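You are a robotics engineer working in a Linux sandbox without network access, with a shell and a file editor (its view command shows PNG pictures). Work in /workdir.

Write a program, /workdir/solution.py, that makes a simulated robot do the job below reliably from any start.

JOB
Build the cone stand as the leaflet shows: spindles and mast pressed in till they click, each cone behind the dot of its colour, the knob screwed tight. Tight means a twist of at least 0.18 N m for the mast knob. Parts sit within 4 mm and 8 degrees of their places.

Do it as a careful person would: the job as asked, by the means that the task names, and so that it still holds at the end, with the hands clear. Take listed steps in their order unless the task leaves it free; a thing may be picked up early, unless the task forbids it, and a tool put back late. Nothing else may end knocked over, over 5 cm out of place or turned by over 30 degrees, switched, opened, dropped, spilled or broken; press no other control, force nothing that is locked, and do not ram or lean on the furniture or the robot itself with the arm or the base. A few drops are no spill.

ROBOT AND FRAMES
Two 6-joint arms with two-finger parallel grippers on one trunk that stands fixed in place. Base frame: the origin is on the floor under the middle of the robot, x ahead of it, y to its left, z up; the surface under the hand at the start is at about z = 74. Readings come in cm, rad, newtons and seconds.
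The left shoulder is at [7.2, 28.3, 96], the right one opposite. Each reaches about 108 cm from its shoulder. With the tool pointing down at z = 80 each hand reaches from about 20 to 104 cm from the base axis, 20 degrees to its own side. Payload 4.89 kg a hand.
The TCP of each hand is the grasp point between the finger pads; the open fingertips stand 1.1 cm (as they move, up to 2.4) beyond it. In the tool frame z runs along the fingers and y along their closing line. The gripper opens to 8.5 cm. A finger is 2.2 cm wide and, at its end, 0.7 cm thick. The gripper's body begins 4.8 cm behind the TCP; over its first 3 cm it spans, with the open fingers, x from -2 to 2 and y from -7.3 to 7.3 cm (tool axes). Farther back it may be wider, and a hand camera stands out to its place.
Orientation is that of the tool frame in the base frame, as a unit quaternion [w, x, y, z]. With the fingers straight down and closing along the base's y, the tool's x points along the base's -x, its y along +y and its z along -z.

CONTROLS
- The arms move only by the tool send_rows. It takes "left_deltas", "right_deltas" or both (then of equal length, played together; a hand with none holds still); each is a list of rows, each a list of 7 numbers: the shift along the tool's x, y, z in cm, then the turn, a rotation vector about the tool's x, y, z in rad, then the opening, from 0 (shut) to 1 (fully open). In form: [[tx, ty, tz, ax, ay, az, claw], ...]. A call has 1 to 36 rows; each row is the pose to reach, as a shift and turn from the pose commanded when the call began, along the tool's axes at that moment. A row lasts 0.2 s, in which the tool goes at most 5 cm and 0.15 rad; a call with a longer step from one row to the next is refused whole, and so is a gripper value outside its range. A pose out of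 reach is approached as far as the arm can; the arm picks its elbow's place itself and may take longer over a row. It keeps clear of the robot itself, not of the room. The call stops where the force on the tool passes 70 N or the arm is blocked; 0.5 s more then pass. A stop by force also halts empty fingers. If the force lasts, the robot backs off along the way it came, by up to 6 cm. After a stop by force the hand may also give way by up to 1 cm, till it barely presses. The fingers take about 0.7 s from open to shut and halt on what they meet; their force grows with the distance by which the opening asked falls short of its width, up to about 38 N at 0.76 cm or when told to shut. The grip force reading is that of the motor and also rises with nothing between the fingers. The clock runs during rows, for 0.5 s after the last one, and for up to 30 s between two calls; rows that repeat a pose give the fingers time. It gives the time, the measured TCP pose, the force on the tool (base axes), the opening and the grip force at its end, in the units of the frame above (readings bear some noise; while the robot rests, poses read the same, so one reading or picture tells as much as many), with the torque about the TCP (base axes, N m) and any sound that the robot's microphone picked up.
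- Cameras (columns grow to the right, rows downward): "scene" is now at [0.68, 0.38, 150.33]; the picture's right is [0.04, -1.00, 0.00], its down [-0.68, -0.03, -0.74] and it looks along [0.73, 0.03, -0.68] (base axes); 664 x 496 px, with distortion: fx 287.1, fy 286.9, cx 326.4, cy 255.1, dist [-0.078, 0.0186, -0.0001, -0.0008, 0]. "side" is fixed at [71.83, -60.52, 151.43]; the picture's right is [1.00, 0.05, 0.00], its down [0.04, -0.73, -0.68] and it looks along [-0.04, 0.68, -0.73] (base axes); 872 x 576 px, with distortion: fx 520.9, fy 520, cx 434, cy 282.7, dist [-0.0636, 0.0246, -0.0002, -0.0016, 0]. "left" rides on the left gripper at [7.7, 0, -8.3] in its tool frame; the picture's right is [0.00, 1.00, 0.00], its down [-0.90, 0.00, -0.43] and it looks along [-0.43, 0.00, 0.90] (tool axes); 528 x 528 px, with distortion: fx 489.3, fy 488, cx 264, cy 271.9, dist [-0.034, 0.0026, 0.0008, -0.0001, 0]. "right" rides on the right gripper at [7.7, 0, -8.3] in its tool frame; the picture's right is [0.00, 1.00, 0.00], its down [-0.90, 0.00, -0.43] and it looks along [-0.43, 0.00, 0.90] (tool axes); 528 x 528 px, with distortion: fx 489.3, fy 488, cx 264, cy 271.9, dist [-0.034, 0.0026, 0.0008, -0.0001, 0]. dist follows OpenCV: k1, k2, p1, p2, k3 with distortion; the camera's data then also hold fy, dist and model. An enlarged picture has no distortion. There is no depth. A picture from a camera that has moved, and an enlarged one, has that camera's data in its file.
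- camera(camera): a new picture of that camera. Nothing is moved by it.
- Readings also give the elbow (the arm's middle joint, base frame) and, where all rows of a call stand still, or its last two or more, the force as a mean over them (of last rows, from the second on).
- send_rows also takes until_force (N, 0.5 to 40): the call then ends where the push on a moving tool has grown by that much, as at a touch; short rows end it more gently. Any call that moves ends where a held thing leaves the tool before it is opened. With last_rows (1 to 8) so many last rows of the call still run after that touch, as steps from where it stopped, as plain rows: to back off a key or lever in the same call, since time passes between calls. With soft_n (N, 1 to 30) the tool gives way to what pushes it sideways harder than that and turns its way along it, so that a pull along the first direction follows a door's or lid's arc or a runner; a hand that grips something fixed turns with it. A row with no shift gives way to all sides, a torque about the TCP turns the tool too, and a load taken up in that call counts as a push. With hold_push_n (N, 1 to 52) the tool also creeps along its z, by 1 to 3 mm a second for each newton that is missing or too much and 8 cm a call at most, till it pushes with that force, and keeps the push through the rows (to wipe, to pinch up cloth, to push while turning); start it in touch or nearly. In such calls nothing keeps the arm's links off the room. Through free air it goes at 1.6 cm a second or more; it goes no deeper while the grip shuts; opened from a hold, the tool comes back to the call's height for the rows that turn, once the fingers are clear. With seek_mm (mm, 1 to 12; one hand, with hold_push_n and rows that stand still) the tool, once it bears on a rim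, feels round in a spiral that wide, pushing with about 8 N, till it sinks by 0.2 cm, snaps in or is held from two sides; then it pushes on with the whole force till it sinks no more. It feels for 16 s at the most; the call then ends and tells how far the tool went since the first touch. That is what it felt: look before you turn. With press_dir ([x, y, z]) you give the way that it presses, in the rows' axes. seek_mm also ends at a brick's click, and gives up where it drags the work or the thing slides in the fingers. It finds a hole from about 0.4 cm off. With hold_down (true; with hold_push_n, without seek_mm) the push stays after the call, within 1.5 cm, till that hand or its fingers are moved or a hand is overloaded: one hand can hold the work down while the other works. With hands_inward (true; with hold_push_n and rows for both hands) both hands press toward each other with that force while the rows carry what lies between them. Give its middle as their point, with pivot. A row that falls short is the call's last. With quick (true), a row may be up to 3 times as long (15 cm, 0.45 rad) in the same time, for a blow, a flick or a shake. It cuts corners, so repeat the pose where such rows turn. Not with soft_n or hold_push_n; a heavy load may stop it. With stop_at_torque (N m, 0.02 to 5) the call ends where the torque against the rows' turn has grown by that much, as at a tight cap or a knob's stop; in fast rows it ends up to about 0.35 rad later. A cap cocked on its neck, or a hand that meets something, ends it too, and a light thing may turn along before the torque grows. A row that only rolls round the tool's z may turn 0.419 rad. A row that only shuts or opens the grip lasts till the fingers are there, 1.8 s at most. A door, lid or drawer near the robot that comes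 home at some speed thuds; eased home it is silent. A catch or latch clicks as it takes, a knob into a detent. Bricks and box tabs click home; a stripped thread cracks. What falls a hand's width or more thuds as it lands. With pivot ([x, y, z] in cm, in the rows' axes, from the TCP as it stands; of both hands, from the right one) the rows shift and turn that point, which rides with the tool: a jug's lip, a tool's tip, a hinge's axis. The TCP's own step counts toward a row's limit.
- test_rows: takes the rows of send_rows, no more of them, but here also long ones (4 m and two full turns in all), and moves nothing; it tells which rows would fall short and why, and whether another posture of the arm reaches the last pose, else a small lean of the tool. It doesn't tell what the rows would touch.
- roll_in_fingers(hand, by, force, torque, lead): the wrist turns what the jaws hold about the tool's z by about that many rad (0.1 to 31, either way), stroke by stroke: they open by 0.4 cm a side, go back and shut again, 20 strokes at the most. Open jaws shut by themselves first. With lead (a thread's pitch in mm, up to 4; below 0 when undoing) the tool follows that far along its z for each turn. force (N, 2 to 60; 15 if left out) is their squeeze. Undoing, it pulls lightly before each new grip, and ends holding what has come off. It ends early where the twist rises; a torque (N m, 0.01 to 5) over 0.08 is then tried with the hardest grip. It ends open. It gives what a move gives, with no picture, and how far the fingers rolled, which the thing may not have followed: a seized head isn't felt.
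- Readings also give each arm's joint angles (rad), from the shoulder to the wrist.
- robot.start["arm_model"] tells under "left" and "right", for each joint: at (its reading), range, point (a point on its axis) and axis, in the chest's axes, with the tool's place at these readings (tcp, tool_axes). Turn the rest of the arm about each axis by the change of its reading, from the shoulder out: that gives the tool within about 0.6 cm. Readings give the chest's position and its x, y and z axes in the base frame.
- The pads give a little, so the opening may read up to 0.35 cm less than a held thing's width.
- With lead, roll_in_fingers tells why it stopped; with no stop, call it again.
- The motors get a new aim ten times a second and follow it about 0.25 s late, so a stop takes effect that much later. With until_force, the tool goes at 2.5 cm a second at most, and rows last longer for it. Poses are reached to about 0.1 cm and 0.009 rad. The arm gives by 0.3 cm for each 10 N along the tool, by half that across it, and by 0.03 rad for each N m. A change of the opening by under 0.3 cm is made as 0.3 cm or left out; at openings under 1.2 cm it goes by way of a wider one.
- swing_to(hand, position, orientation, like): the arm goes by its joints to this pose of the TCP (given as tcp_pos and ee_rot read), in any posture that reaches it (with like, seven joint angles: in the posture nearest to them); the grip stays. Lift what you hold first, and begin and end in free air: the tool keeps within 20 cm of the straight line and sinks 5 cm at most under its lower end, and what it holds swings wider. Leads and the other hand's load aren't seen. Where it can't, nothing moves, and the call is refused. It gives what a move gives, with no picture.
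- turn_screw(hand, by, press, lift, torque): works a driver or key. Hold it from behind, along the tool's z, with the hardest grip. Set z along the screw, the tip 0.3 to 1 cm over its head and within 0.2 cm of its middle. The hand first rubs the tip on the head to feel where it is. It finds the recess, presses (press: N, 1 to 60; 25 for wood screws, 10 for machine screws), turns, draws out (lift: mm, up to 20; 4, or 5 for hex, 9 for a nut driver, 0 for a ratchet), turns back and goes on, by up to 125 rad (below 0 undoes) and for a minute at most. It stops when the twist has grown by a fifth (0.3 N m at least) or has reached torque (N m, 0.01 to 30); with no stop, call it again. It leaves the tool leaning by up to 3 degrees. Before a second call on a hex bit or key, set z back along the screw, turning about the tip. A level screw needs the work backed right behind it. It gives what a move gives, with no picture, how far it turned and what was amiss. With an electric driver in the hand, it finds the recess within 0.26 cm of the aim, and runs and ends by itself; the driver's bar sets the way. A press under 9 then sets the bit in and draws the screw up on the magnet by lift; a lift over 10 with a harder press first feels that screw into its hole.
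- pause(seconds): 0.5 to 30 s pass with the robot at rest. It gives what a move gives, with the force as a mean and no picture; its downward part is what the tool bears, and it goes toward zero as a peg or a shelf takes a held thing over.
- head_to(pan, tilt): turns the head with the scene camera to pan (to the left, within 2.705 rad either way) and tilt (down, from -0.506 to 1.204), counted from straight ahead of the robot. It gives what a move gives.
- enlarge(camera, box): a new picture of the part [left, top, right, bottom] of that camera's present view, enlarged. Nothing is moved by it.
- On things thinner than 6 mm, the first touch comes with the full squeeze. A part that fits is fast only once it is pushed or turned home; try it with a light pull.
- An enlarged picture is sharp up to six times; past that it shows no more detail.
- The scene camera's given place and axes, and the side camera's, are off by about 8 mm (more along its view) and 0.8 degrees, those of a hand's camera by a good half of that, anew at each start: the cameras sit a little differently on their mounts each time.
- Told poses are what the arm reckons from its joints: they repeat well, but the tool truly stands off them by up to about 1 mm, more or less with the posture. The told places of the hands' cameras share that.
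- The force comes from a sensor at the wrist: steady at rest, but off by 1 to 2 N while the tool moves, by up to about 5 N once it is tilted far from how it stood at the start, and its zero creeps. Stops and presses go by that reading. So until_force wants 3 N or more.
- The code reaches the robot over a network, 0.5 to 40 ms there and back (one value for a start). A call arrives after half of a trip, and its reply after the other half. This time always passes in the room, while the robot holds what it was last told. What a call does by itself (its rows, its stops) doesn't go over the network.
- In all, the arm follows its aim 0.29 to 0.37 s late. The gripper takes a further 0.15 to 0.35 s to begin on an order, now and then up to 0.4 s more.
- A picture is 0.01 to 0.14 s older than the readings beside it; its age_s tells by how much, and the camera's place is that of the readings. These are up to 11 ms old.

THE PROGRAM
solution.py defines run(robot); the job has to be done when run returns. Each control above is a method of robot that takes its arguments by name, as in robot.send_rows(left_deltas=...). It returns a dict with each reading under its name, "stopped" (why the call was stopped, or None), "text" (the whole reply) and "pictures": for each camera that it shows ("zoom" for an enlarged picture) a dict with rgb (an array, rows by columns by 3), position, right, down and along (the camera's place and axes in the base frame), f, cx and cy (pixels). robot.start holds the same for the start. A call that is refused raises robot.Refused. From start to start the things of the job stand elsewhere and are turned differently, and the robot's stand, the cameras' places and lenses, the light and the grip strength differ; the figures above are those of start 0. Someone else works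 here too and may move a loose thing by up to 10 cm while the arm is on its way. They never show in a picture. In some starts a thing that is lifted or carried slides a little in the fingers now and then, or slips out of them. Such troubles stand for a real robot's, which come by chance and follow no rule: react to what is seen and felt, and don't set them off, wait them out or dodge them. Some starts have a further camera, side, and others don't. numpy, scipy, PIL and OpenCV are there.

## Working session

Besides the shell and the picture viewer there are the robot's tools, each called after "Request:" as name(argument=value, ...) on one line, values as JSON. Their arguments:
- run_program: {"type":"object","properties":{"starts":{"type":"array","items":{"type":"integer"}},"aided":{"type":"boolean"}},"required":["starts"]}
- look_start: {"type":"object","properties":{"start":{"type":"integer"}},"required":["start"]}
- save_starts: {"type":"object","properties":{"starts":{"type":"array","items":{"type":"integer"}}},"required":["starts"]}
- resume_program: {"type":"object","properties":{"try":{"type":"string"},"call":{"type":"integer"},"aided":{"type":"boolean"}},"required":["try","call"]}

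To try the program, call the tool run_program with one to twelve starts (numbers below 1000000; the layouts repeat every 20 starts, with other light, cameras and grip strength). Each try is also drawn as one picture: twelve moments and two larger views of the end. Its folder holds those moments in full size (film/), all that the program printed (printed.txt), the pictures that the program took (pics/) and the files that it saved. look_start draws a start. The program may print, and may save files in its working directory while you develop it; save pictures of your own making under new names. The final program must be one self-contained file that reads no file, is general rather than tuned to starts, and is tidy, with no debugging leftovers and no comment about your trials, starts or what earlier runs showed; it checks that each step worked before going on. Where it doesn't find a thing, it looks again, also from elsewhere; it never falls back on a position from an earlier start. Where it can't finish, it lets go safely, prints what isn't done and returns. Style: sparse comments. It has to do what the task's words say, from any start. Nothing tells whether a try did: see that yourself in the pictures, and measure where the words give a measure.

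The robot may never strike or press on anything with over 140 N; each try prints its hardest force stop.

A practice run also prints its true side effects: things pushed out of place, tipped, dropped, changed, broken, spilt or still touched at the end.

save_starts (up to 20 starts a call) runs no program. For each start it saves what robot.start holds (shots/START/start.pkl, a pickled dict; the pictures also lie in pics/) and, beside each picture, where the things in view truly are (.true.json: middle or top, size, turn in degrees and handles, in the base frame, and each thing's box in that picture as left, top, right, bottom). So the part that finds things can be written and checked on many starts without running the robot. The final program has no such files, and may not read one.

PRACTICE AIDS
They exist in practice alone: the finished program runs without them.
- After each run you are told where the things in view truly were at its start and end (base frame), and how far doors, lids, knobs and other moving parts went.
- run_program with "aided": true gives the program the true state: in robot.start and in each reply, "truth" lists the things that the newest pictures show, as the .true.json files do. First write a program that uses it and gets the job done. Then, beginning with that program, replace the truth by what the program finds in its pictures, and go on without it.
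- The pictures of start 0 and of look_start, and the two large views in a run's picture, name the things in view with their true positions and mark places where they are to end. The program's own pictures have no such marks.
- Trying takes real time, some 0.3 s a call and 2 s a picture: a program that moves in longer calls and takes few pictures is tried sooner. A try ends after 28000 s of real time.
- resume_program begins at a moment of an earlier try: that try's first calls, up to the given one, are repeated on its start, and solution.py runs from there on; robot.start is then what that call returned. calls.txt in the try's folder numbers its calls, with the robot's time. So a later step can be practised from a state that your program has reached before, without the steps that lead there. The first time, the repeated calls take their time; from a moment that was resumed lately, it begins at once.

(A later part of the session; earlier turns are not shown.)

```bash
cd /workdir && cat dev.py t_hunt.py t_show.py t_flip.py
```

```text
import pickle,json,numpy as np,cv2,glob,time,sys
np.set_printoptions(precision=3,suppress=True,linewidth=200)
for f in sorted(glob.glob('/workdir/'+__import__('os').environ.get('SRC','src')+'/*.py')): exec(compile(open(f).read(),f,'exec'))
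STARTS=[0,1,2,3,4,5,8,9,11,13,16,18]
class FakeHand:
    def __init__(s,side): s.side=side; s.mount=MOUNT
    def set(s,last):
        s.pose=Pose(last[s.side+'_tcp_pos'],Rotation.from_quat(np.roll(last[s.side+'_ee_rot'],-1)).as_matrix()); s.width=last[s.side+'_gripper_width']; return s
def load(path,mounts=None):
    start,rec=pickle.load(open(path,'rb')); H={k:FakeHand(k) for k in ('left','right')}; V=[]
    for e in rec:
        side,last,r=e[:3]; v=View(H[side].set(last),r['pictures'][side]); v.tag=e[3] if len(e)>3 else 'cal'; v.truth=r.get('truth'); v.raw=r['pictures'][side]['rgb']; V.append(v)
    for h in H.values():
        c=[v for v in V if v.hand is h][0].tones; h.mat_tone=np.median(c[(c[...,0]<-.1)&(c[...,1]<.1)],0)
    if mounts:
        for k in H: H[k].mount=Pose(*mounts[k])
    return start,H,V
def load13(s): return load(f'/workdir/runs/013_start{s}/rec.pkl',pickle.load(open(f'/workdir/cal/{s}.pkl','rb')))
NAMES={'cone stand base':'base','spindle':'spindle','felt pad':'pad','cone holder':'holder','embroidery cone':'cone','square mast':'mast','thread guide':'guide','mast knob':'knob'}
def truths(T):
    out=[]; cones=iter(CONE_COLOURS)
    for t in T:
        k=NAMES[t['name']]; p=np.r_[t['centre'][:2],t['foot_top_z'][0]]; R=spin(np.radians(t['yaw']))
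        sh=BASE if k=="base" else ({"spindle":SPINDLE,"pad":PAD,"holder":HOLDER,"mast":MAST,"guide":GUIDE,"knob":KNOB}.get(k) or CONES[next(cones)]).shape
        if k=='guide': p=p+R@[0,2.45,0]; R=R@spin(-np.pi/2)
        out.append((k,sh,Pose(p,R),t))
    return out
def draw(view,items,around=None,half=None,size=400,others=()):
    if around is None: c=np.array([263.5,263.5]); h=264
    else: c=view.project(np.array(around)); h=half*489/norm(view.camera.p-around)
    k=size/(2*h); M=np.array([[k,0,size/2-k*c[0]],[0,k,size/2-k*c[1]]])
    im=cv2.warpAffine(view.raw,M,(size,size),flags=cv2.INTER_CUBIC)
    for sh,po in items:
        pts,n,_=view.outline(sh,po,others)
        for u in view.project(pts): cv2.circle(im,tuple(np.round((M@np.r_[u,1])*16).astype(int)),14,(255,0,255),-1,cv2.LINE_AA,4)
    return im
def label(im,t): cv2.putText(im,t,(3,14),0,.45,(0,0,0),3); cv2.putText(im,t,(3,14),0,.45,(255,255,0),1); return im
def sheet(ims,cols,path='/workdir/v/a.png'):
    while len(ims)%cols: ims.append(ims[0]*0)
    cv2.imwrite(path,np.vstack([np.hstack(ims[i:i+cols]) for i in range(0,len(ims),cols)])[...,::-1])
import os,copy
class Pic(dict):
    def __missing__(s,k):
        if k=='rgb': return cv2.imread(s['file'])[...,::-1].copy()
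        raise KeyError(k)
def record(run):
    start,rec=pickle.load(open(run+'/rec.pkl','rb'))[:2]
    files=sorted(f for f in glob.glob(run+'/pics/*.png') if not os.path.basename(f).startswith('000')); files.sort(key=lambda f:int(os.path.basename(f).split('_')[0])); k=0
    for e in rec:
        if e[0]=='camera':
            for c,p in list(e[2]['pictures'].items()): e[2]['pictures'][c]=Pic(p,file=files[k])
            k+=1
    return start,rec
class Replay:
    class Refused(Exception): pass
    def __init__(s,run): s.start,s.rec=record(run); s.i=0
    def __getattr__(s,name):
        def call(**k):
            e=s.rec[s.i]; s.i+=1; assert e[0]==name,(s.i,e[0],name); return e[2]
        return call
def runviews(run):
    """views of a run by call number, the builder after calibration (parts not found), truth at the start"""
    start,rec=record(run); r=Replay(run); b=Builder(r); b.scene.take_stock=lambda *a,**k:None; cache=run+'/cal.pkl'
    H={h.side:h for h in b.hands}; V={}
    if os.path.exists(cache): m=pickle.load(open(cache,'rb'))
    else:
        b.survey()
        m={k:(h.mount.p,h.mount.R,h.mat_tone) for k,h in H.items()}; m['base']=b.scene.base.p,b.scene.base.R; m['n']=r.i; pickle.dump(m,open(cache,'wb'))
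    b=Builder(r); H={h.side:h for h in b.hands}
    for k,h in H.items(): h.mount=Pose(*m[k][:2]); h.mat_tone=m[k][2]
    b.scene.set_base(Pose(*m['base']))
    class Lazy(dict):
        def __getitem__(s,i):
            v=dict.__getitem__(s,i)
            if not isinstance(v,View):
                h,reply,p=v; old=h.reply; h.reply=reply; v=View(h,p); v.raw=p['rgb']; v.truth=rec[i-1][2].get('truth'); h.reply=old; s[i]=v
            return v
    V=Lazy()
    for i,e in enumerate(rec):
        if e[0]=='camera':
            c=e[1]['camera']; V[i+1]=(H[c],H[c].reply,e[2]['pictures'][c])
        else:
            side='left' if 'left_deltas' in e[1] or e[1].get('hand')=='left' else 'right'; H[side].reply=e[2]
    sv=[V[i] for i in V if i<=m['n']]; b.views,b.close=sv[:-10],sv[-10:]; b.scene.table=Table(sv,b.scene.base)
    lay=int(run.split('start')[1].strip('/'))%20
    T={}
    for f in glob.glob(f'/workdir/shots/{lay}/pics/*.true.json'):
        j=json.load(open(f)); j=j['things'] if isinstance(j,dict) else j
        if len(j)>len(T): T=j
    return b,V,truths(T)
def moreviews(b,run):
    """views of a resumed run, with the calibrated hands of b"""
    start,rec=record(run); H={h.side:h for h in b.hands}; V={}
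    for i,e in enumerate(rec):
        if e[0]=='camera':
            c=e[1]['camera']; p=e[2]['pictures'][c]; v=View(H[c],p); v.raw=p['rgb']; v.truth=e[2].get('truth'); V[i+1]=v
        else: H['left' if 'left_deltas' in e[1] or e[1].get('hand')=='left' else 'right'].reply=e[2]
        if i>60: break
    return V
from dev import *
import dev
_s=open('/workdir/src/f_scene.py').read(); _k="                if self.could_rest(kind, fine.pose, relief):\n"; assert _k in _s
exec(_s.replace(_k,"                DBG(kind,view,rough,fine,self.could_rest(kind, fine.pose, relief))\n"+_k),dev.__dict__); Scene=dev.Scene
TN={'cone holder':HOLDER,'square mast':MAST,'mast knob':KNOB,'spindle':SPINDLE,'felt pad':PAD,'thread guide':GUIDE}
def scene_at(run,calls,kind,cache={}):
    """scene from the truth of the given views; parts of this kind that are not upright or are near `lost` have no pose"""
    if run not in cache: cache[run]=runviews('runs/'+run)
    b,V,T0=cache[run]; sc=Scene(); sc.table=b.scene.table; sc.set_base(b.scene.base); sc.first_views=b.views+b.close
    views=[V[n] for n in calls]; things=[]
    for v in views[::-1]:
        for t in v.truth:
            if not any(u['name']==t['name'] and norm(np.array(u['centre'])-t['centre'])<.5 for u in things): things.append(t)
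    sc.table.add(views); true=[]; cones=list(CONES.values())
    for t in things:
        if t['name']=='cone stand base': continue
        k=TN.get(t['name']) or next(c for c in sorted(cones,key=lambda c:-max(tint(c.shape,Pose(np.array(t['centre'])-4.2*UP),v) for v in views)))
        p=np.r_[t['centre'][:2],t['foot_top_z'][0]]; R=spin(np.radians(t['yaw']))
        if k is GUIDE: p=p+R@[0,2.45,0]; R=R@spin(-np.pi/2)
        off=sc.base.local(p); seated=t['tilt']<5 and min(norm(off[:2]-h) for h in HOLES+[SOCKET])<.5
        if k is kind and not seated and (t['tilt']>3 or KIT[k]==1 or not any(norm(np.array(u[3]['centre'])-t['centre'])<.5 for u in T0)): true.append(t); continue
        if t['tilt']>5 and not(k is PAD and t['tilt']>175): continue
        if sc.missing(k):
            part=sc.missing(k)[0]; part.pose=Pose(p,R)
            if seated: part.seat=sc.base.inverse()@part.pose
    for part in sc.missing(kind)[max(1,len(true)):]: part.pose=Pose([0,0,0])
    return sc,views,true
CASES=[('020_start10',(515,517),MAST),('020_start6',(436,438),MAST),('020_start6',(445,447),MAST),('020_start6',(569,571),GUIDE),('020_start6',(569,571),SPINDLE),('020_start10',(515,517),SPINDLE),('020_start10',(84,86),SPINDLE),('020_start6',(96,98),SPINDLE),
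 ('020_start10',(875,877),GUIDE),('020_start10',(1004,1006),KNOB),('020_start10',(1004,1006),GUIDE),('020_start10',(84,86),PAD),('020_start6',(96,98),PAD),
 ('027_start73',(92,94),SPINDLE),('027_start73',(101,103),SPINDLE),('027_start63',(624,626),GUIDE),('027_start62',(591,593),KNOB),('027_start68',(75,77),SPINDLE),('027_start69',(474,476),KNOB),
 ('028_start62',(75,77),SPINDLE),('028_start62',(85,87),SPINDLE),('028_start62',(93,95),SPINDLE),('028_start63',(386,388),MAST),('028_start63',(390,392),MAST),('028_start63',(461,463),MAST),('028_start73',(428,430),MAST),('028_start73',(432,434),MAST)]
if __name__=='__main__':
    import dev; ims=[]
    for k in list(map(int,sys.argv[1:])) or range(len(CASES)):
        run,calls,kind=CASES[k]; sc,views,true=scene_at(run,calls,kind); t=time.time(); out=[]
        if not true: print(k,'no truth'); continue
        c=np.array(true[0]['centre']); parts=sc.missing(kind)
        def DBG(kind,view,rough,fine,ok):
            m=fine.pose.place(kind.shape.middle); d=min(norm(m-u['centre']) for u in true)
            sco=(quality(kind,rough)+2*quality(kind,fine))/3-sc.handicap(kind,fine,views,sc.relief())
            out.append((sco,'%s s%.2f r%.2f/%.2f f%.2f/%.2f n%d d%.1f ax%.2f'%('T' if d<1.9 else 'F',sco,rough.match,rough.worst,fine.match,fine.worst,len(fine.matches),d,fine.pose.axis[2]),ok))
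        dev.DBG=DBG
        sc.look_for(kind,views,c+[3,2,0],bool(os.environ.get('TH')))
        print(k,run,kind.name,'tilt',[u['tilt'] for u in true],[p.pose and round(float(min(norm(p.middle-u['centre']) for u in true)),2) for p in parts],'%.0fs'%(time.time()-t))
        out.sort(reverse=True); print('     ',*[o[1]+'!'*(not o[2]) for o in out if o[1][0]=='T'][:1],'|',*[o[1] for o in out if o[1][0]=='F' and o[2]][:2],sep='  ',flush=True)
        ims+=[label(draw(v,[(p.shape,p.pose) for p in parts if p.pose],c,11,300),str(k)) for v in views]
    sheet(ims,4,'/workdir/v/%s.png'%os.environ.get('OUT','a'))
from dev import *
run=sys.argv[1]; start,rec=record('runs/'+run); ims=[]
size=int(sys.argv[2]); cols=int(sys.argv[3])
for n in map(int,sys.argv[4:]):
    while rec[n-1][0]!='camera': n+=1
    p=list(rec[n-1][2]['pictures'].values())[0]; ims.append(label(cv2.resize(p['rgb'],(size,size),interpolation=cv2.INTER_AREA),str(n)))
sheet(ims,cols)
from dev import *
import t_hunt,dev
sc,_,_=t_hunt.scene_at('028_start73',(424,426),MAST); b=t_hunt.scene_at.__defaults__[0]['028_start73'][0]; V=moreviews(b,'runs/030_start73')
dev.DBG=lambda *a:None
part=sc.missing(MAST)[0]
for calls in (2,4),(16,18),(20,22),(24,26):
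    part.pose=None; sc.look_for(MAST,[V[n] for n in calls],np.array([78,2,74.]),False); print(calls,part.pose.p,part.pose.axis,len(b.ways_to_take.__func__(type('x',(),dict(scene=sc,hands=b.hands)),part)))
good=part.pose; bad=good@Pose([0,0,15],pitch(np.pi))
for calls in (29,),(29,32),(16,18):
    for g in good,bad:
        s=fit(MAST.shape,g,[V[n] for n in calls],slack(MAST,g,.3,.3),sc.bodies(but=[part]),widths=(6,3,1.5,.8)); print(calls,s.pose.axis,'%.2f %.2f %.1f'%(s.match,s.worst,s.evidence))
    s=measure(MAST,[bad],[V[n] for n in calls],sc.bodies(but=[part]),.3,.3,widths=(6,3,1.5,.8)); print('  ->',s.pose.p,s.pose.axis)
```

```bash
cd /workdir && OMP_NUM_THREADS=1 python3 t_show.py 031_start73 500 3 570 572 574 576 688 690; for s in 63 65 69 71; do echo == $s; ./lg 031_start$s 'DROP|!!|DONE mast|hunt|plan mast|find \(.mast.*ax|GAVE|drag|examine mast|insert' 170 | awk '/DROP mast/{f=1} f' | head -48; done
```

```text
== 63
295 538.5 DROP mast [ 78.43 -11.04 85.37] ax[0 0.01 1. ] yaw6
297 539.8 !! check_hold Trouble the mast is no longer held
303 549.0 find ('mast', ['[ 82.19 -16.02 74.69] ax[ 0.04 1. 0 ] yaw88 ERR[ 0.05 0.02 -0.05] tilt90 yaw-8.0'])
303 549.0 hunt ok
303 549.0 plan mast left z13.7 tilt0.63 w1.4/3.1 [82.78 -1.19 75.46] ax[-0.03 -0.81 -0.58] yaw-92
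306 566.9 examine mast [ 82.19 -16.03 74.63] ax[ 0.03 1. 0 ] yaw88 m[0.61 0.68] w[0.11 0.41] tint1.00 ERR[-0.01 0.02 -0.1 ] tilt90 yaw-8.0
309 576.2 !! take Trouble the left arm touched something
311 579.2 plan mast left z13.7 tilt0.63 w1.4/3.1 [82.69 -1.19 75.4 ] ax[-0.03 -0.81 -0.58] yaw-92
315 588.8 examine mast [ 82.2 -16.01 74.65] ax[ 0.03 1. 0 ] yaw88 m[0.61 0.68] w[0.08 0.45] tint1.00 ERR[0 0.03 -0.08] tilt90 yaw-8.0
318 597.3 !! take Trouble the left arm touched something
320 600.3 plan mast left z13.7 tilt0.63 w1.4/3.1 [82.69 -1.18 75.43] ax[-0.03 -0.81 -0.58] yaw-92
324 609.9 examine mast [ 82.2 -16.02 74.64] ax[ 0.03 1. -0.01] yaw88 m[0.61 0.66] w[0.15 0.39] tint1.00 ERR[ 0.01 0.02 -0.12] tilt90 yaw-8.0
327 619.1 !! take Trouble the left arm touched something
329 622.1 plan mast left z13.7 tilt0.63 w1.4/3.1 [82.7 -1.18 75.37] ax[-0.03 -0.81 -0.58] yaw-92
333 631.5 examine mast [ 82.22 -16.03 74.65] ax[ 0.03 1. -0.01] yaw88 m[0.6 0.71] w[0.08 0.51] tint1.00 ERR[ 0.02 0.01 -0.11] tilt90 yaw-8.0
336 639.9 !! take Trouble the left arm touched something
338 642.9 plan mast left z11.0 tilt0.63 w1.4/2.3 [82.63 -3.9 75.4 ] ax[-0.03 -0.81 -0.58] yaw-92
342 652.3 !! examine Trouble the mast lies the other way round
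344 655.6 plan mast right z8.5 tilt0.63 w1.4/2.3 [ 82.36 -10.75 75.3 ] ax[ 0.03 0.81 -0.58] yaw88
348 667.5 !! examine Trouble the mast lies the other way round
350 670.8 plan mast left z13.7 tilt0.63 w1.4/3.1 [82.7 -1.24 75.48] ax[-0.03 -0.81 -0.59] yaw-92
354 682.5 examine mast [ 82.22 -16.45 74.1 ] ax[0.03 1. 0.03] yaw-92 m[0.57 0.61] w[0.13 0.44] tint1.00 ERR[ 0.02 -0.41 -0.34] tilt90 yaw-8.0
357 692.0 !! take Trouble the left arm touched something
359 695.0 plan mast left z11.0 tilt0.63 w1.4/2.3 [82.62 -4.35 75.28] ax[-0.03 -0.79 -0.61] yaw-92
363 704.7 !! examine Trouble the mast lies the other way round
365 708.1 plan mast right z8.5 tilt0.63 w1.4/2.3 [ 82.35 -10.95 75.15] ax[ 0.03 0.82 -0.57] yaw88
369 720.1 !! examine Trouble the mast lies the other way round
371 723.4 plan mast left z13.7 tilt0.63 w1.4/3.1 [82.72 -1.22 75.43] ax[-0.03 -0.8 -0.6 ] yaw-92
375 735.5 examine mast [ 82.22 -16.04 74.66] ax[ 0.03 1. -0.01] yaw88 m[0.59 0.68] w[0.14 0.4 ] tint1.00 ERR[ 0.01 0.01 -0.13] tilt90 yaw-8.0
378 744.0 !! take Trouble the left arm touched something
380 747.0 plan mast left z13.7 tilt0.63 w1.4/3.1 [82.71 -1.2 75.34] ax[-0.03 -0.81 -0.58] yaw-92
384 756.7 examine mast [ 82.22 -16.02 74.65] ax[ 0.03 1. -0.01] yaw88 m[0.6 0.67] w[0.13 0.41] tint1.00 ERR[ 0.02 0.03 -0.14] tilt90 yaw-8.0
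387 765.9 !! take Trouble the left arm touched something
389 768.9 plan mast left z11.0 tilt0.63 w1.4/2.3 [82.62 -3.87 75.35] ax[-0.03 -0.81 -0.58] yaw-92
393 778.3 !! examine Trouble the mast lies the other way round
395 781.6 plan mast right z8.5 tilt0.63 w1.4/2.3 [ 82.36 -10.7 75.33] ax[ 0.03 0.81 -0.59] yaw88
399 793.4 !! examine Trouble the mast lies the other way round
401 796.7 plan mast left z13.7 tilt0.63 w1.4/3.1 [82.72 -1.19 75.37] ax[-0.03 -0.81 -0.58] yaw-92
405 808.6 examine mast [ 82.22 -16.02 74.63] ax[ 0.03 1. 0 ] yaw88 m[0.6 0.71] w[0.15 0.47] tint1.00 ERR[ 0.02 0.03 -0.11] tilt90 yaw-8.0
408 817.0 !! take Trouble the left arm touched something
410 820.0 plan mast left z11.0 tilt0.63 w1.4/2.3 [82.62 -3.88 75.41] ax[-0.03 -0.81 -0.58] yaw-92
414 829.3 !! examine Trouble the mast lies the other way round
416 832.6 plan mast right z8.5 tilt0.63 w1.4/2.3 [ 82.37 -10.71 75.33] ax[ 0.03 0.81 -0.58] yaw88
420 844.4 !! examine Trouble the mast lies the other way round
422 847.7 plan mast left z13.7 tilt0.63 w1.4/3.1 [82.71 -1.25 75.45] ax[-0.03 -0.81 -0.59] yaw-92
426 859.6 examine mast [ 82.19 -16. 74.63] ax[0.03 1. 0. ] yaw-92 m[0.6 0.69] w[0.12 0.42] tint1.00 ERR[-0.01 0.04 -0.04] tilt90 yaw-8.0
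429 868.9 !! take Trouble the left arm touched something
431 871.9 plan mast left z11.0 tilt0.63 w1.4/2.3 [82.59 -3.87 75.49] ax[-0.03 -0.81 -0.59] yaw-92
== 65
378 814.4 DROP mast [ 81.18 -14.63 85.43] ax[0 0. 1.] yaw-12
380 815.7 !! check_hold Trouble the mast is no longer held
386 824.4 find ('mast', ['[ 84.75 -25.51 74.71] ax[-0.37 0.79 0.49] yaw-65 ERR[-0.1 0.01 0.19] tilt61 yaw-102.0'])
386 824.4 hunt ok
386 824.4 plan mast right z11.0 tilt0.94 w1.4/3.1 [ 80.61 -16.72 81.55] ax[ 0.05 -0.1 -0.99] yaw115
388 858.4 !! examine Trouble the mast is not where it was
394 866.9 find ('mast', ['[ 84.72 -25.52 74.75] ax[-0.37 0.8 0.48] yaw-65 ERR[-0.12 0.09 0.08] tilt61 yaw-102.0'])
394 866.9 hunt ok
394 866.9 plan mast right z8.5 tilt0.63 w1.4/2.3 [ 81.33 -18.2 80.09] ax[ 0.18 -0.39 -0.9 ] yaw-65
396 899.5 examine mast [ 84.46 -25.27 74.04] ax[-0.37 0.79 0.48] yaw-65 m[0.49 0.35] w[0.11 0.26] tint1.00 ERR[-0.37 0.32 -0.59] tilt61 yaw-102.0
401 909.2 !! take Trouble the right hand does not get where it should
405 914.1 plan mast right z8.5 tilt0.79 w1.4/2.3 [ 81.16 -18.16 79.5 ] ax[ 0.12 -0.25 -0.96] yaw-65
408 921.6 examine mast [ 84.72 -25.82 73.16] ax[-0.37 0.79 0.48] yaw-65 m[0.49 0.52] w[0.1 0.22] tint1.00 ERR[-0.12 -0.23 -1.47] tilt61 yaw-102.0
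413 931.8 !! take Trouble the right hand does not get where it should
415 934.0 plan mast right z8.5 tilt1.10 w1.4/2.3 [ 81.6 -19.11 78.68] ax[-0.01 0.03 -1. ] yaw115
420 939.5 !! take Trouble the right hand does not get where it should
422 941.6 plan mast right z8.5 tilt1.10 w1.4/2.3 [ 81.6 -19.11 78.68] ax[-0.01 0.03 -1. ] yaw115
427 947.1 !! take Trouble the right hand does not get where it should
433 953.3 plan mast right z8.5 tilt1.10 w1.4/2.3 [ 81.6 -19.11 78.68] ax[-0.01 0.03 -1. ] yaw115
437 961.0 examine mast [ 85.06 -26.57 72.75] ax[-0.37 0.8 0.48] yaw-65 m[0.42 0.54] w[0.17 0.16] tint1.00 ERR[ 0.23 -0.94 -1.94] tilt61 yaw-102.0
440 965.5 !! examine Trouble the mast lies the other way round
442 969.0 plan mast right z8.5 tilt0.94 w1.4/3.1 [ 83.18 -22.47 76.76] ax[-0.38 0.81 -0.45] yaw115
444 972.2 examine mast [ 78.57 -12.61 80.28] ax[ 0.38 -0.81 -0.46] yaw-65 m[0.57 0.55] w[0.21 0.19] tint1.00 ERR[ 0.47 -1.49 -2.88] tilt61 yaw-102.0
446 978.1 !! take Trouble the right arm touched something
448 981.1 plan mast right z8.5 tilt0.94 w1.4/3.1 [ 82.3 -20.59 77.01] ax[-0.38 0.81 -0.45] yaw115
451 988.0 examine mast [ 78.63 -12.71 80.17] ax[ 0.37 -0.81 -0.46] yaw-65 m[0.45 0.49] w[0.16 0.13] tint1.00 ERR[ 0.52 -1.6 -2.99] tilt61 yaw-102.0
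453 993.9 !! take Trouble the right arm touched something
455 997.0 plan mast right z8.5 tilt0.94 w1.4/3.1 [ 82.35 -20.7 76.89] ax[-0.38 0.81 -0.45] yaw115
458 1003.9 !! examine Trouble the mast lies the other way round
460 1007.2 plan mast right z8.5 tilt1.88 w1.4/3.1 [ 81.7 -19.35 77.81] ax[-0.29 0.65 -0.7 ] yaw114
462 1009.2 examine mast [ 84.72 -25.89 72.85] ax[-0.37 0.81 0.46] yaw-65 m[0.8 0.82] w[0.63 0.62] tint1.00 ERR[-0.13 -0.2 -1.96] tilt61 yaw-102.0
465 1013.5 examine mast [ 84.71 -25.73 74.06] ax[-0.4 0.86 0.33] yaw-65 m[0.73 0.77] w[0.02 0.27] tint1.00 ERR[-0.42 0.41 -1.98] tilt61 yaw-102.0
476 1036.0 plan mast right z11.0 tilt0.94 w1.4/3.1 [ 53.57 -14.44 77.72] ax[ 0.51 0.29 -0.81] yaw-150
479 1040.2 !! examine Trouble the mast lies the other way round
481 1043.5 plan mast right z8.5 tilt0.79 w1.4/3.1 [ 56.98 -12.46 77.25] ax[-0.62 -0.35 -0.7 ] yaw-150
483 1047.2 !! examine Trouble the mast lies the other way round
485 1050.6 plan mast right z13.7 tilt0.94 w1.4/3.1 [ 51.59 -15.54 76.81] ax[ 0.52 0.3 -0.8 ] yaw-150
487 1054.3 examine mast [63.97 -8.46 74.59] ax[-0.87 -0.5 -0.01] yaw-150 m[0.56 0.45] w[0.33 0.24] tint1.00 ERR[ 0.11 0.04 -0.18] tilt90 yaw-150.0
490 1060.5 examine mast [63.84 -8.52 74.68] ax[-0.87 -0.5 0. ] yaw30 m[0.41 0.47] w[0.13 0.32] tint1.00 ERR[-0.01 -0.02 -0.01] tilt90 yaw-150.0
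497 1075.8 DROP mast [ 80.66 -16.93 87.47] ax[-0.53 0.17 0.83] yaw-86
499 1077.2 !! check_hold Trouble the mast is no longer held
505 1087.5 find ('mast', ['[ 79.44 -18.71 76.29] ax[-0.92 0.39 0. ] yaw-23 ERR[-0.1 0.12 -0.01] tilt90 yaw-41.0'])
505 1087.5 hunt ok
505 1087.5 plan mast right z13.7 tilt0.79 w1.4/3.1 [ 65.9 -12.98 77.29] ax[ 0.65 -0.28 -0.71] yaw157
507 1120.3 examine mast [ 79.48 -18.72 76.3 ] ax[-0.92 0.39 0. ] yaw-23 m[0.48 0.52] w[0.21 0.28] tint1.00 ERR[-0.07 0.08 0 ] tilt90 yaw-41.0
509 1124.6 examine mast [ 79.41 -18.7 76.31] ax[-0.92 0.39 0. ] yaw-23 m[0.47 0.51] w[0.22 0.41] tint1.00 ERR[-0.13 0.11 0.04] tilt90 yaw-41.0
515 1139.2 DROP mast [ 81.72 -16.16 85.65] ax[-0.14 0.12 0.98] yaw-98
517 1140.5 !! check_hold Trouble the mast is no longer held
== 69
311 555.3 DROP mast [74.58 -0.16 85.41] ax[0. 0. 1.] yaw-5
313 556.5 !! check_hold Trouble the mast is no longer held
319 564.8 find ('mast', ['[75.94 -8.4 73.96] ax[ 0. 0 1.] yaw78 ERR[0.04 0.1 0.01] tilt0 yaw-100.0'])
319 564.8 hunt ok
319 564.8 plan mast left z13.7 tilt0.00 w1.4/3.1 [75.94 -8.4 89.07] ax[0 0. -1.] yaw168
322 590.2 examine mast [76. -8.37 73.96] ax[ 0. 0 1.] yaw-12 m[0.51 0.57] w[0.37 0.43] tint1.00 ERR[0.1 0.12 0.01] tilt0 yaw-100.0
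324 592.9 examine mast [75.96 -8.37 74.07] ax[0 0 1.] yaw-12 m[0.44 0.51] w[0.33 0.39] tint1.00 ERR[0.06 0.13 0.12] tilt0 yaw-100.0
331 604.9 DROP mast [75. -2.56 85.46] ax[ 0. 0 1.] yaw-9
333 606.1 !! check_hold Trouble the mast is no longer held
339 614.3 find ('mast', ['[78.7 -8.46 74.69] ax[-0.36 0.81 0.46] yaw-66 ERR[0.03 0.1 0.01] tilt63 yaw-96.0'])
339 614.3 hunt ok
339 614.3 plan mast right z8.5 tilt0.63 w1.4/3.1 [75.37 -0.96 79.82] ax[ 0.18 -0.41 -0.89] yaw-66
342 637.3 examine mast [78.47 -8.63 74.39] ax[-0.37 0.84 0.38] yaw-66 m[0.46 0.42] w[0.1 0.36] tint1.00 ERR[-0.31 0.21 -0.94] tilt63 yaw-96.0
347 646.0 !! take Trouble the right hand does not get where it should
349 648.9 plan mast right z8.5 tilt0.79 w1.4/3.1 [75.08 -0.96 78.96] ax[ 0.15 -0.35 -0.92] yaw-66
353 656.8 examine mast [78.37 -8.29 73.91] ax[-0.38 0.84 0.39] yaw-66 m[0.43 0.47] w[0.11 0.32] tint1.00 ERR[-0.43 0.53 -1.38] tilt63 yaw-96.0
358 664.9 !! take Trouble the right hand does not get where it should
360 667.7 plan mast right z8.5 tilt0.79 w1.4/3.1 [74.96 -0.65 78.51] ax[ 0.15 -0.35 -0.93] yaw-66
363 674.2 examine mast [78.31 -8.26 73.76] ax[-0.37 0.84 0.39] yaw-66 m[0.39 0.5 ] w[0.11 0.16] tint1.00 ERR[-0.48 0.57 -1.54] tilt63 yaw-96.0
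368 682.5 !! take Trouble the right hand does not get where it should
370 685.4 plan mast right z8.5 tilt0.79 w1.4/3.1 [74.91 -0.61 78.35] ax[ 0.15 -0.35 -0.93] yaw-66
373 691.9 examine mast [78.27 -8.2 73.63] ax[-0.38 0.84 0.39] yaw-66 m[0.4 0.54] w[0.12 0.2 ] tint1.00 ERR[-0.53 0.62 -1.67] tilt63 yaw-96.0
378 700.2 !! take Trouble the right hand does not get where it should
380 703.0 plan mast right z6.0 tilt1.57 w1.4/3.1 [76.24 -3.64 77.25] ax[-0.16 0.35 -0.92] yaw-66
384 711.8 examine mast [77.59 -6.73 73.66] ax[-0.37 0.84 0.39] yaw-66 m[0.39 0.47] w[0.02 0.1 ] tint1.00 ERR[-1.19 2.11 -1.64] tilt63 yaw-96.0
389 721.4 !! take Trouble the right hand does not get where it should
391 724.2 plan mast right z6.0 tilt1.73 w1.4/2.3 [75.65 -2.35 77.18] ax[-0.21 0.48 -0.85] yaw-66
395 733.0 examine mast [77.5 -6.54 73.82] ax[-0.37 0.84 0.39] yaw-66 m[0.64 0.69] w[0.02 0.45] tint1.00 ERR[-1.28 2.29 -1.48] tilt63 yaw-96.0
400 742.7 !! take Trouble the right hand does not get where it should
402 745.7 plan mast right z6.0 tilt1.57 w1.4/3.1 [75.48 -1.98 77.44] ax[-0.16 0.35 -0.92] yaw-66
406 754.5 examine mast [77.87 -7.23 74.61] ax[-0.37 0.84 0.39] yaw-66 m[0.76 0.79] w[0.52 0.53] tint1.00 ERR[-0.87 1.61 -0.67] tilt63 yaw-96.0
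411 764.0 !! take Trouble the right hand does not get where it should
413 766.8 plan mast right z8.5 tilt0.94 w1.4/3.1 [74.6 0.24 79.29] ax[ 0.09 -0.21 -0.97] yaw-66
416 773.5 examine mast [78.44 -8.53 74.51] ax[-0.37 0.84 0.39] yaw-66 m[0.31 0.39] w[0.15 0.31] tint1.00 ERR[-0.3 0.31 -0.77] tilt63 yaw-96.0
421 782.5 !! take Trouble the right hand does not get where it should
423 785.3 plan mast left z8.5 tilt1.10 w1.4/2.3 [75.26 -1.26 79.22] ax[ 0.03 -0.07 -1. ] yaw114
427 795.8 examine mast [78.43 -8.3 74.27] ax[-0.38 0.84 0.39] yaw-66 m[0.54 0.54] w[0.14 0.13] tint1.00 ERR[-0.37 0.52 -1.02] tilt63 yaw-96.0
430 800.0 examine mast [78.81 -9.15 73.87] ax[-0.38 0.83 0.41] yaw-66 m[0.4 0.38] w[0.14 0.13] tint1.00 ERR[ 0.01 -0.43 -1.21] tilt63 yaw-96.0
437 816.7 DROP mast [76.47 3.25 85.59] ax[-0.25 -0.07 0.96] yaw76
439 817.9 !! check_hold Trouble the mast is no longer held
445 829.7 find ('mast', ['[77.94 -0.36 76.24] ax[-0.73 -0.69 0. ] yaw43 ERR[ 0.06 0.03 -0.06] tilt90 yaw133.0'])
445 829.7 hunt ok
445 829.7 plan mast right z13.7 tilt0.94 w1.4/3.1 [ 67.37 -10.32 77.38] ax[ 0.43 0.4 -0.81] yaw-137
448 850.8 examine mast [78.06 -0.21 76.13] ax[-0.73 -0.68 -0.01] yaw-137 m[0.5 0.53] w[0.25 0.37] tint1.00 ERR[ 0.15 0.2 -0.28] tilt90 yaw133.0
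450 855.1 examine mast [78.12 -0.16 76.26] ax[-0.73 -0.68 -0.01] yaw-137 m[0.43 0.48] w[0.31 0.26] tint1.00 ERR[ 0.21 0.26 -0.14] tilt90 yaw133.0
463 881.7 insert True try0 left-0.40 ['snap']
476 908.6 finish ==== DONE mast
== 71
351 649.4 DROP mast [ 85.7 -19.25 85.47] ax[0 0 1.] yaw-2
353 650.6 !! check_hold Trouble the mast is no longer held
359 658.7 find ('mast', ['[ 86.1 -19.82 75.84] ax[ 0.18 0.98 -0.08] yaw79 ERR[ 0.27 0.04 -0.09] tilt95 yaw87.0'])
359 658.7 hunt ok
359 658.7 plan mast left z8.5 tilt0.63 w1.4/3.1 [ 87.89 -10.32 75.89] ax[-0.16 -0.84 -0.52] yaw-101
363 687.9 examine mast [ 85.83 -19.88 75.92] ax[ 0.18 0.98 -0.08] yaw79 m[0.38 0.32] w[0.04 0.24] tint1.00 ERR[ 0.01 -0.02 -0.02] tilt95 yaw87.0
368 697.3 !! take Trouble the left hand does not get where it should
371 701.9 plan mast left z11.0 tilt0.94 w1.4/3.1 [88.04 -8.21 76.09] ax[-0.12 -0.64 -0.76] yaw79
374 707.9 !! examine Trouble the mast lies the other way round
376 711.0 plan mast right z11.0 tilt0.63 w1.4/3.1 [ 86.67 -15.83 76.26] ax[ 0.14 0.76 -0.64] yaw79
380 723.0 !! examine Trouble the mast lies the other way round
382 726.2 plan mast left z13.7 tilt0.94 w1.4/3.1 [88.57 -5.35 75.6 ] ax[-0.12 -0.63 -0.77] yaw79
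387 739.4 examine mast [ 85.89 -19.94 76. ] ax[ 0.18 0.98 -0.09] yaw79 m[0.65 0.64] w[0.28 0.38] tint1.00 ERR[ 0.05 -0.09 -0.04] tilt95 yaw87.0
390 745.0 examine mast [ 85.91 -19.83 76.06] ax[ 0.18 0.98 -0.08] yaw79 m[0.54 0.6 ] w[0.31 0.39] tint1.00 ERR[0.08 0.03 0.09] tilt95 yaw87.0
397 760.6 DROP mast [91.1 -3.63 89.47] ax[-0.7 0.21 0.69] yaw56
399 761.9 !! check_hold Trouble the mast is no longer held
405 772.2 find ('mast', ['[84.12 -3.76 76.22] ax[-0.83 -0.56 0 ] yaw-146 ERR[ 0.02 -0.04 -0.08] tilt90 yaw124.0'])
405 772.2 hunt ok
405 772.2 plan mast right z13.7 tilt0.79 w1.4/3.1 [ 71.95 -12.01 77.21] ax[ 0.59 0.4 -0.71] yaw-146
408 795.6 examine mast [84.53 -3.31 76.03] ax[-0.83 -0.56 -0.02] yaw-146 m[0.57 0.65] w[0.32 0.57] tint1.00 ERR[ 0.44 0.43 -0.49] tilt90 yaw124.0
411 801.2 examine mast [84.61 -3.27 76.04] ax[-0.83 -0.56 0 ] yaw-146 m[0.43 0.52] w[0.3 0.42] tint1.00 ERR[ 0.51 0.46 -0.3 ] tilt90 yaw124.0
417 810.9 DROP mast [84.68 -3.37 88.6 ] ax[-0.83 -0.56 0 ] yaw173
419 812.1 !! check_hold Trouble the mast is no longer held
426 824.0 find ('mast', ['[83.72 -3.6 76.28] ax[-0.82 -0.57 0 ] yaw-146 ERR[-0.05 0.09 -0.05] tilt90 yaw125.0'])
426 824.0 hunt ok
426 824.0 plan mast right z13.7 tilt0.94 w1.4/3.1 [ 71.73 -11.81 77.38] ax[ 0.49 0.33 -0.81] yaw-146
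428 839.8 examine mast [83.86 -3.51 76.19] ax[-0.82 -0.57 0 ] yaw-146 m[0.48 0.48] w[0.23 0.36] tint1.00 ERR[ 0.1 0.17 -0.13] tilt90 yaw125.0
430 844.1 examine mast [84.17 -3.33 76.1 ] ax[-0.82 -0.57 -0.01] yaw-146 m[0.48 0.53] w[0.25 0.29] tint1.00 ERR[ 0.41 0.35 -0.29] tilt90 yaw125.0
443 870.9 insert True try0 left-0.52 ['snap']
455 898.0 finish ==== DONE mast
```

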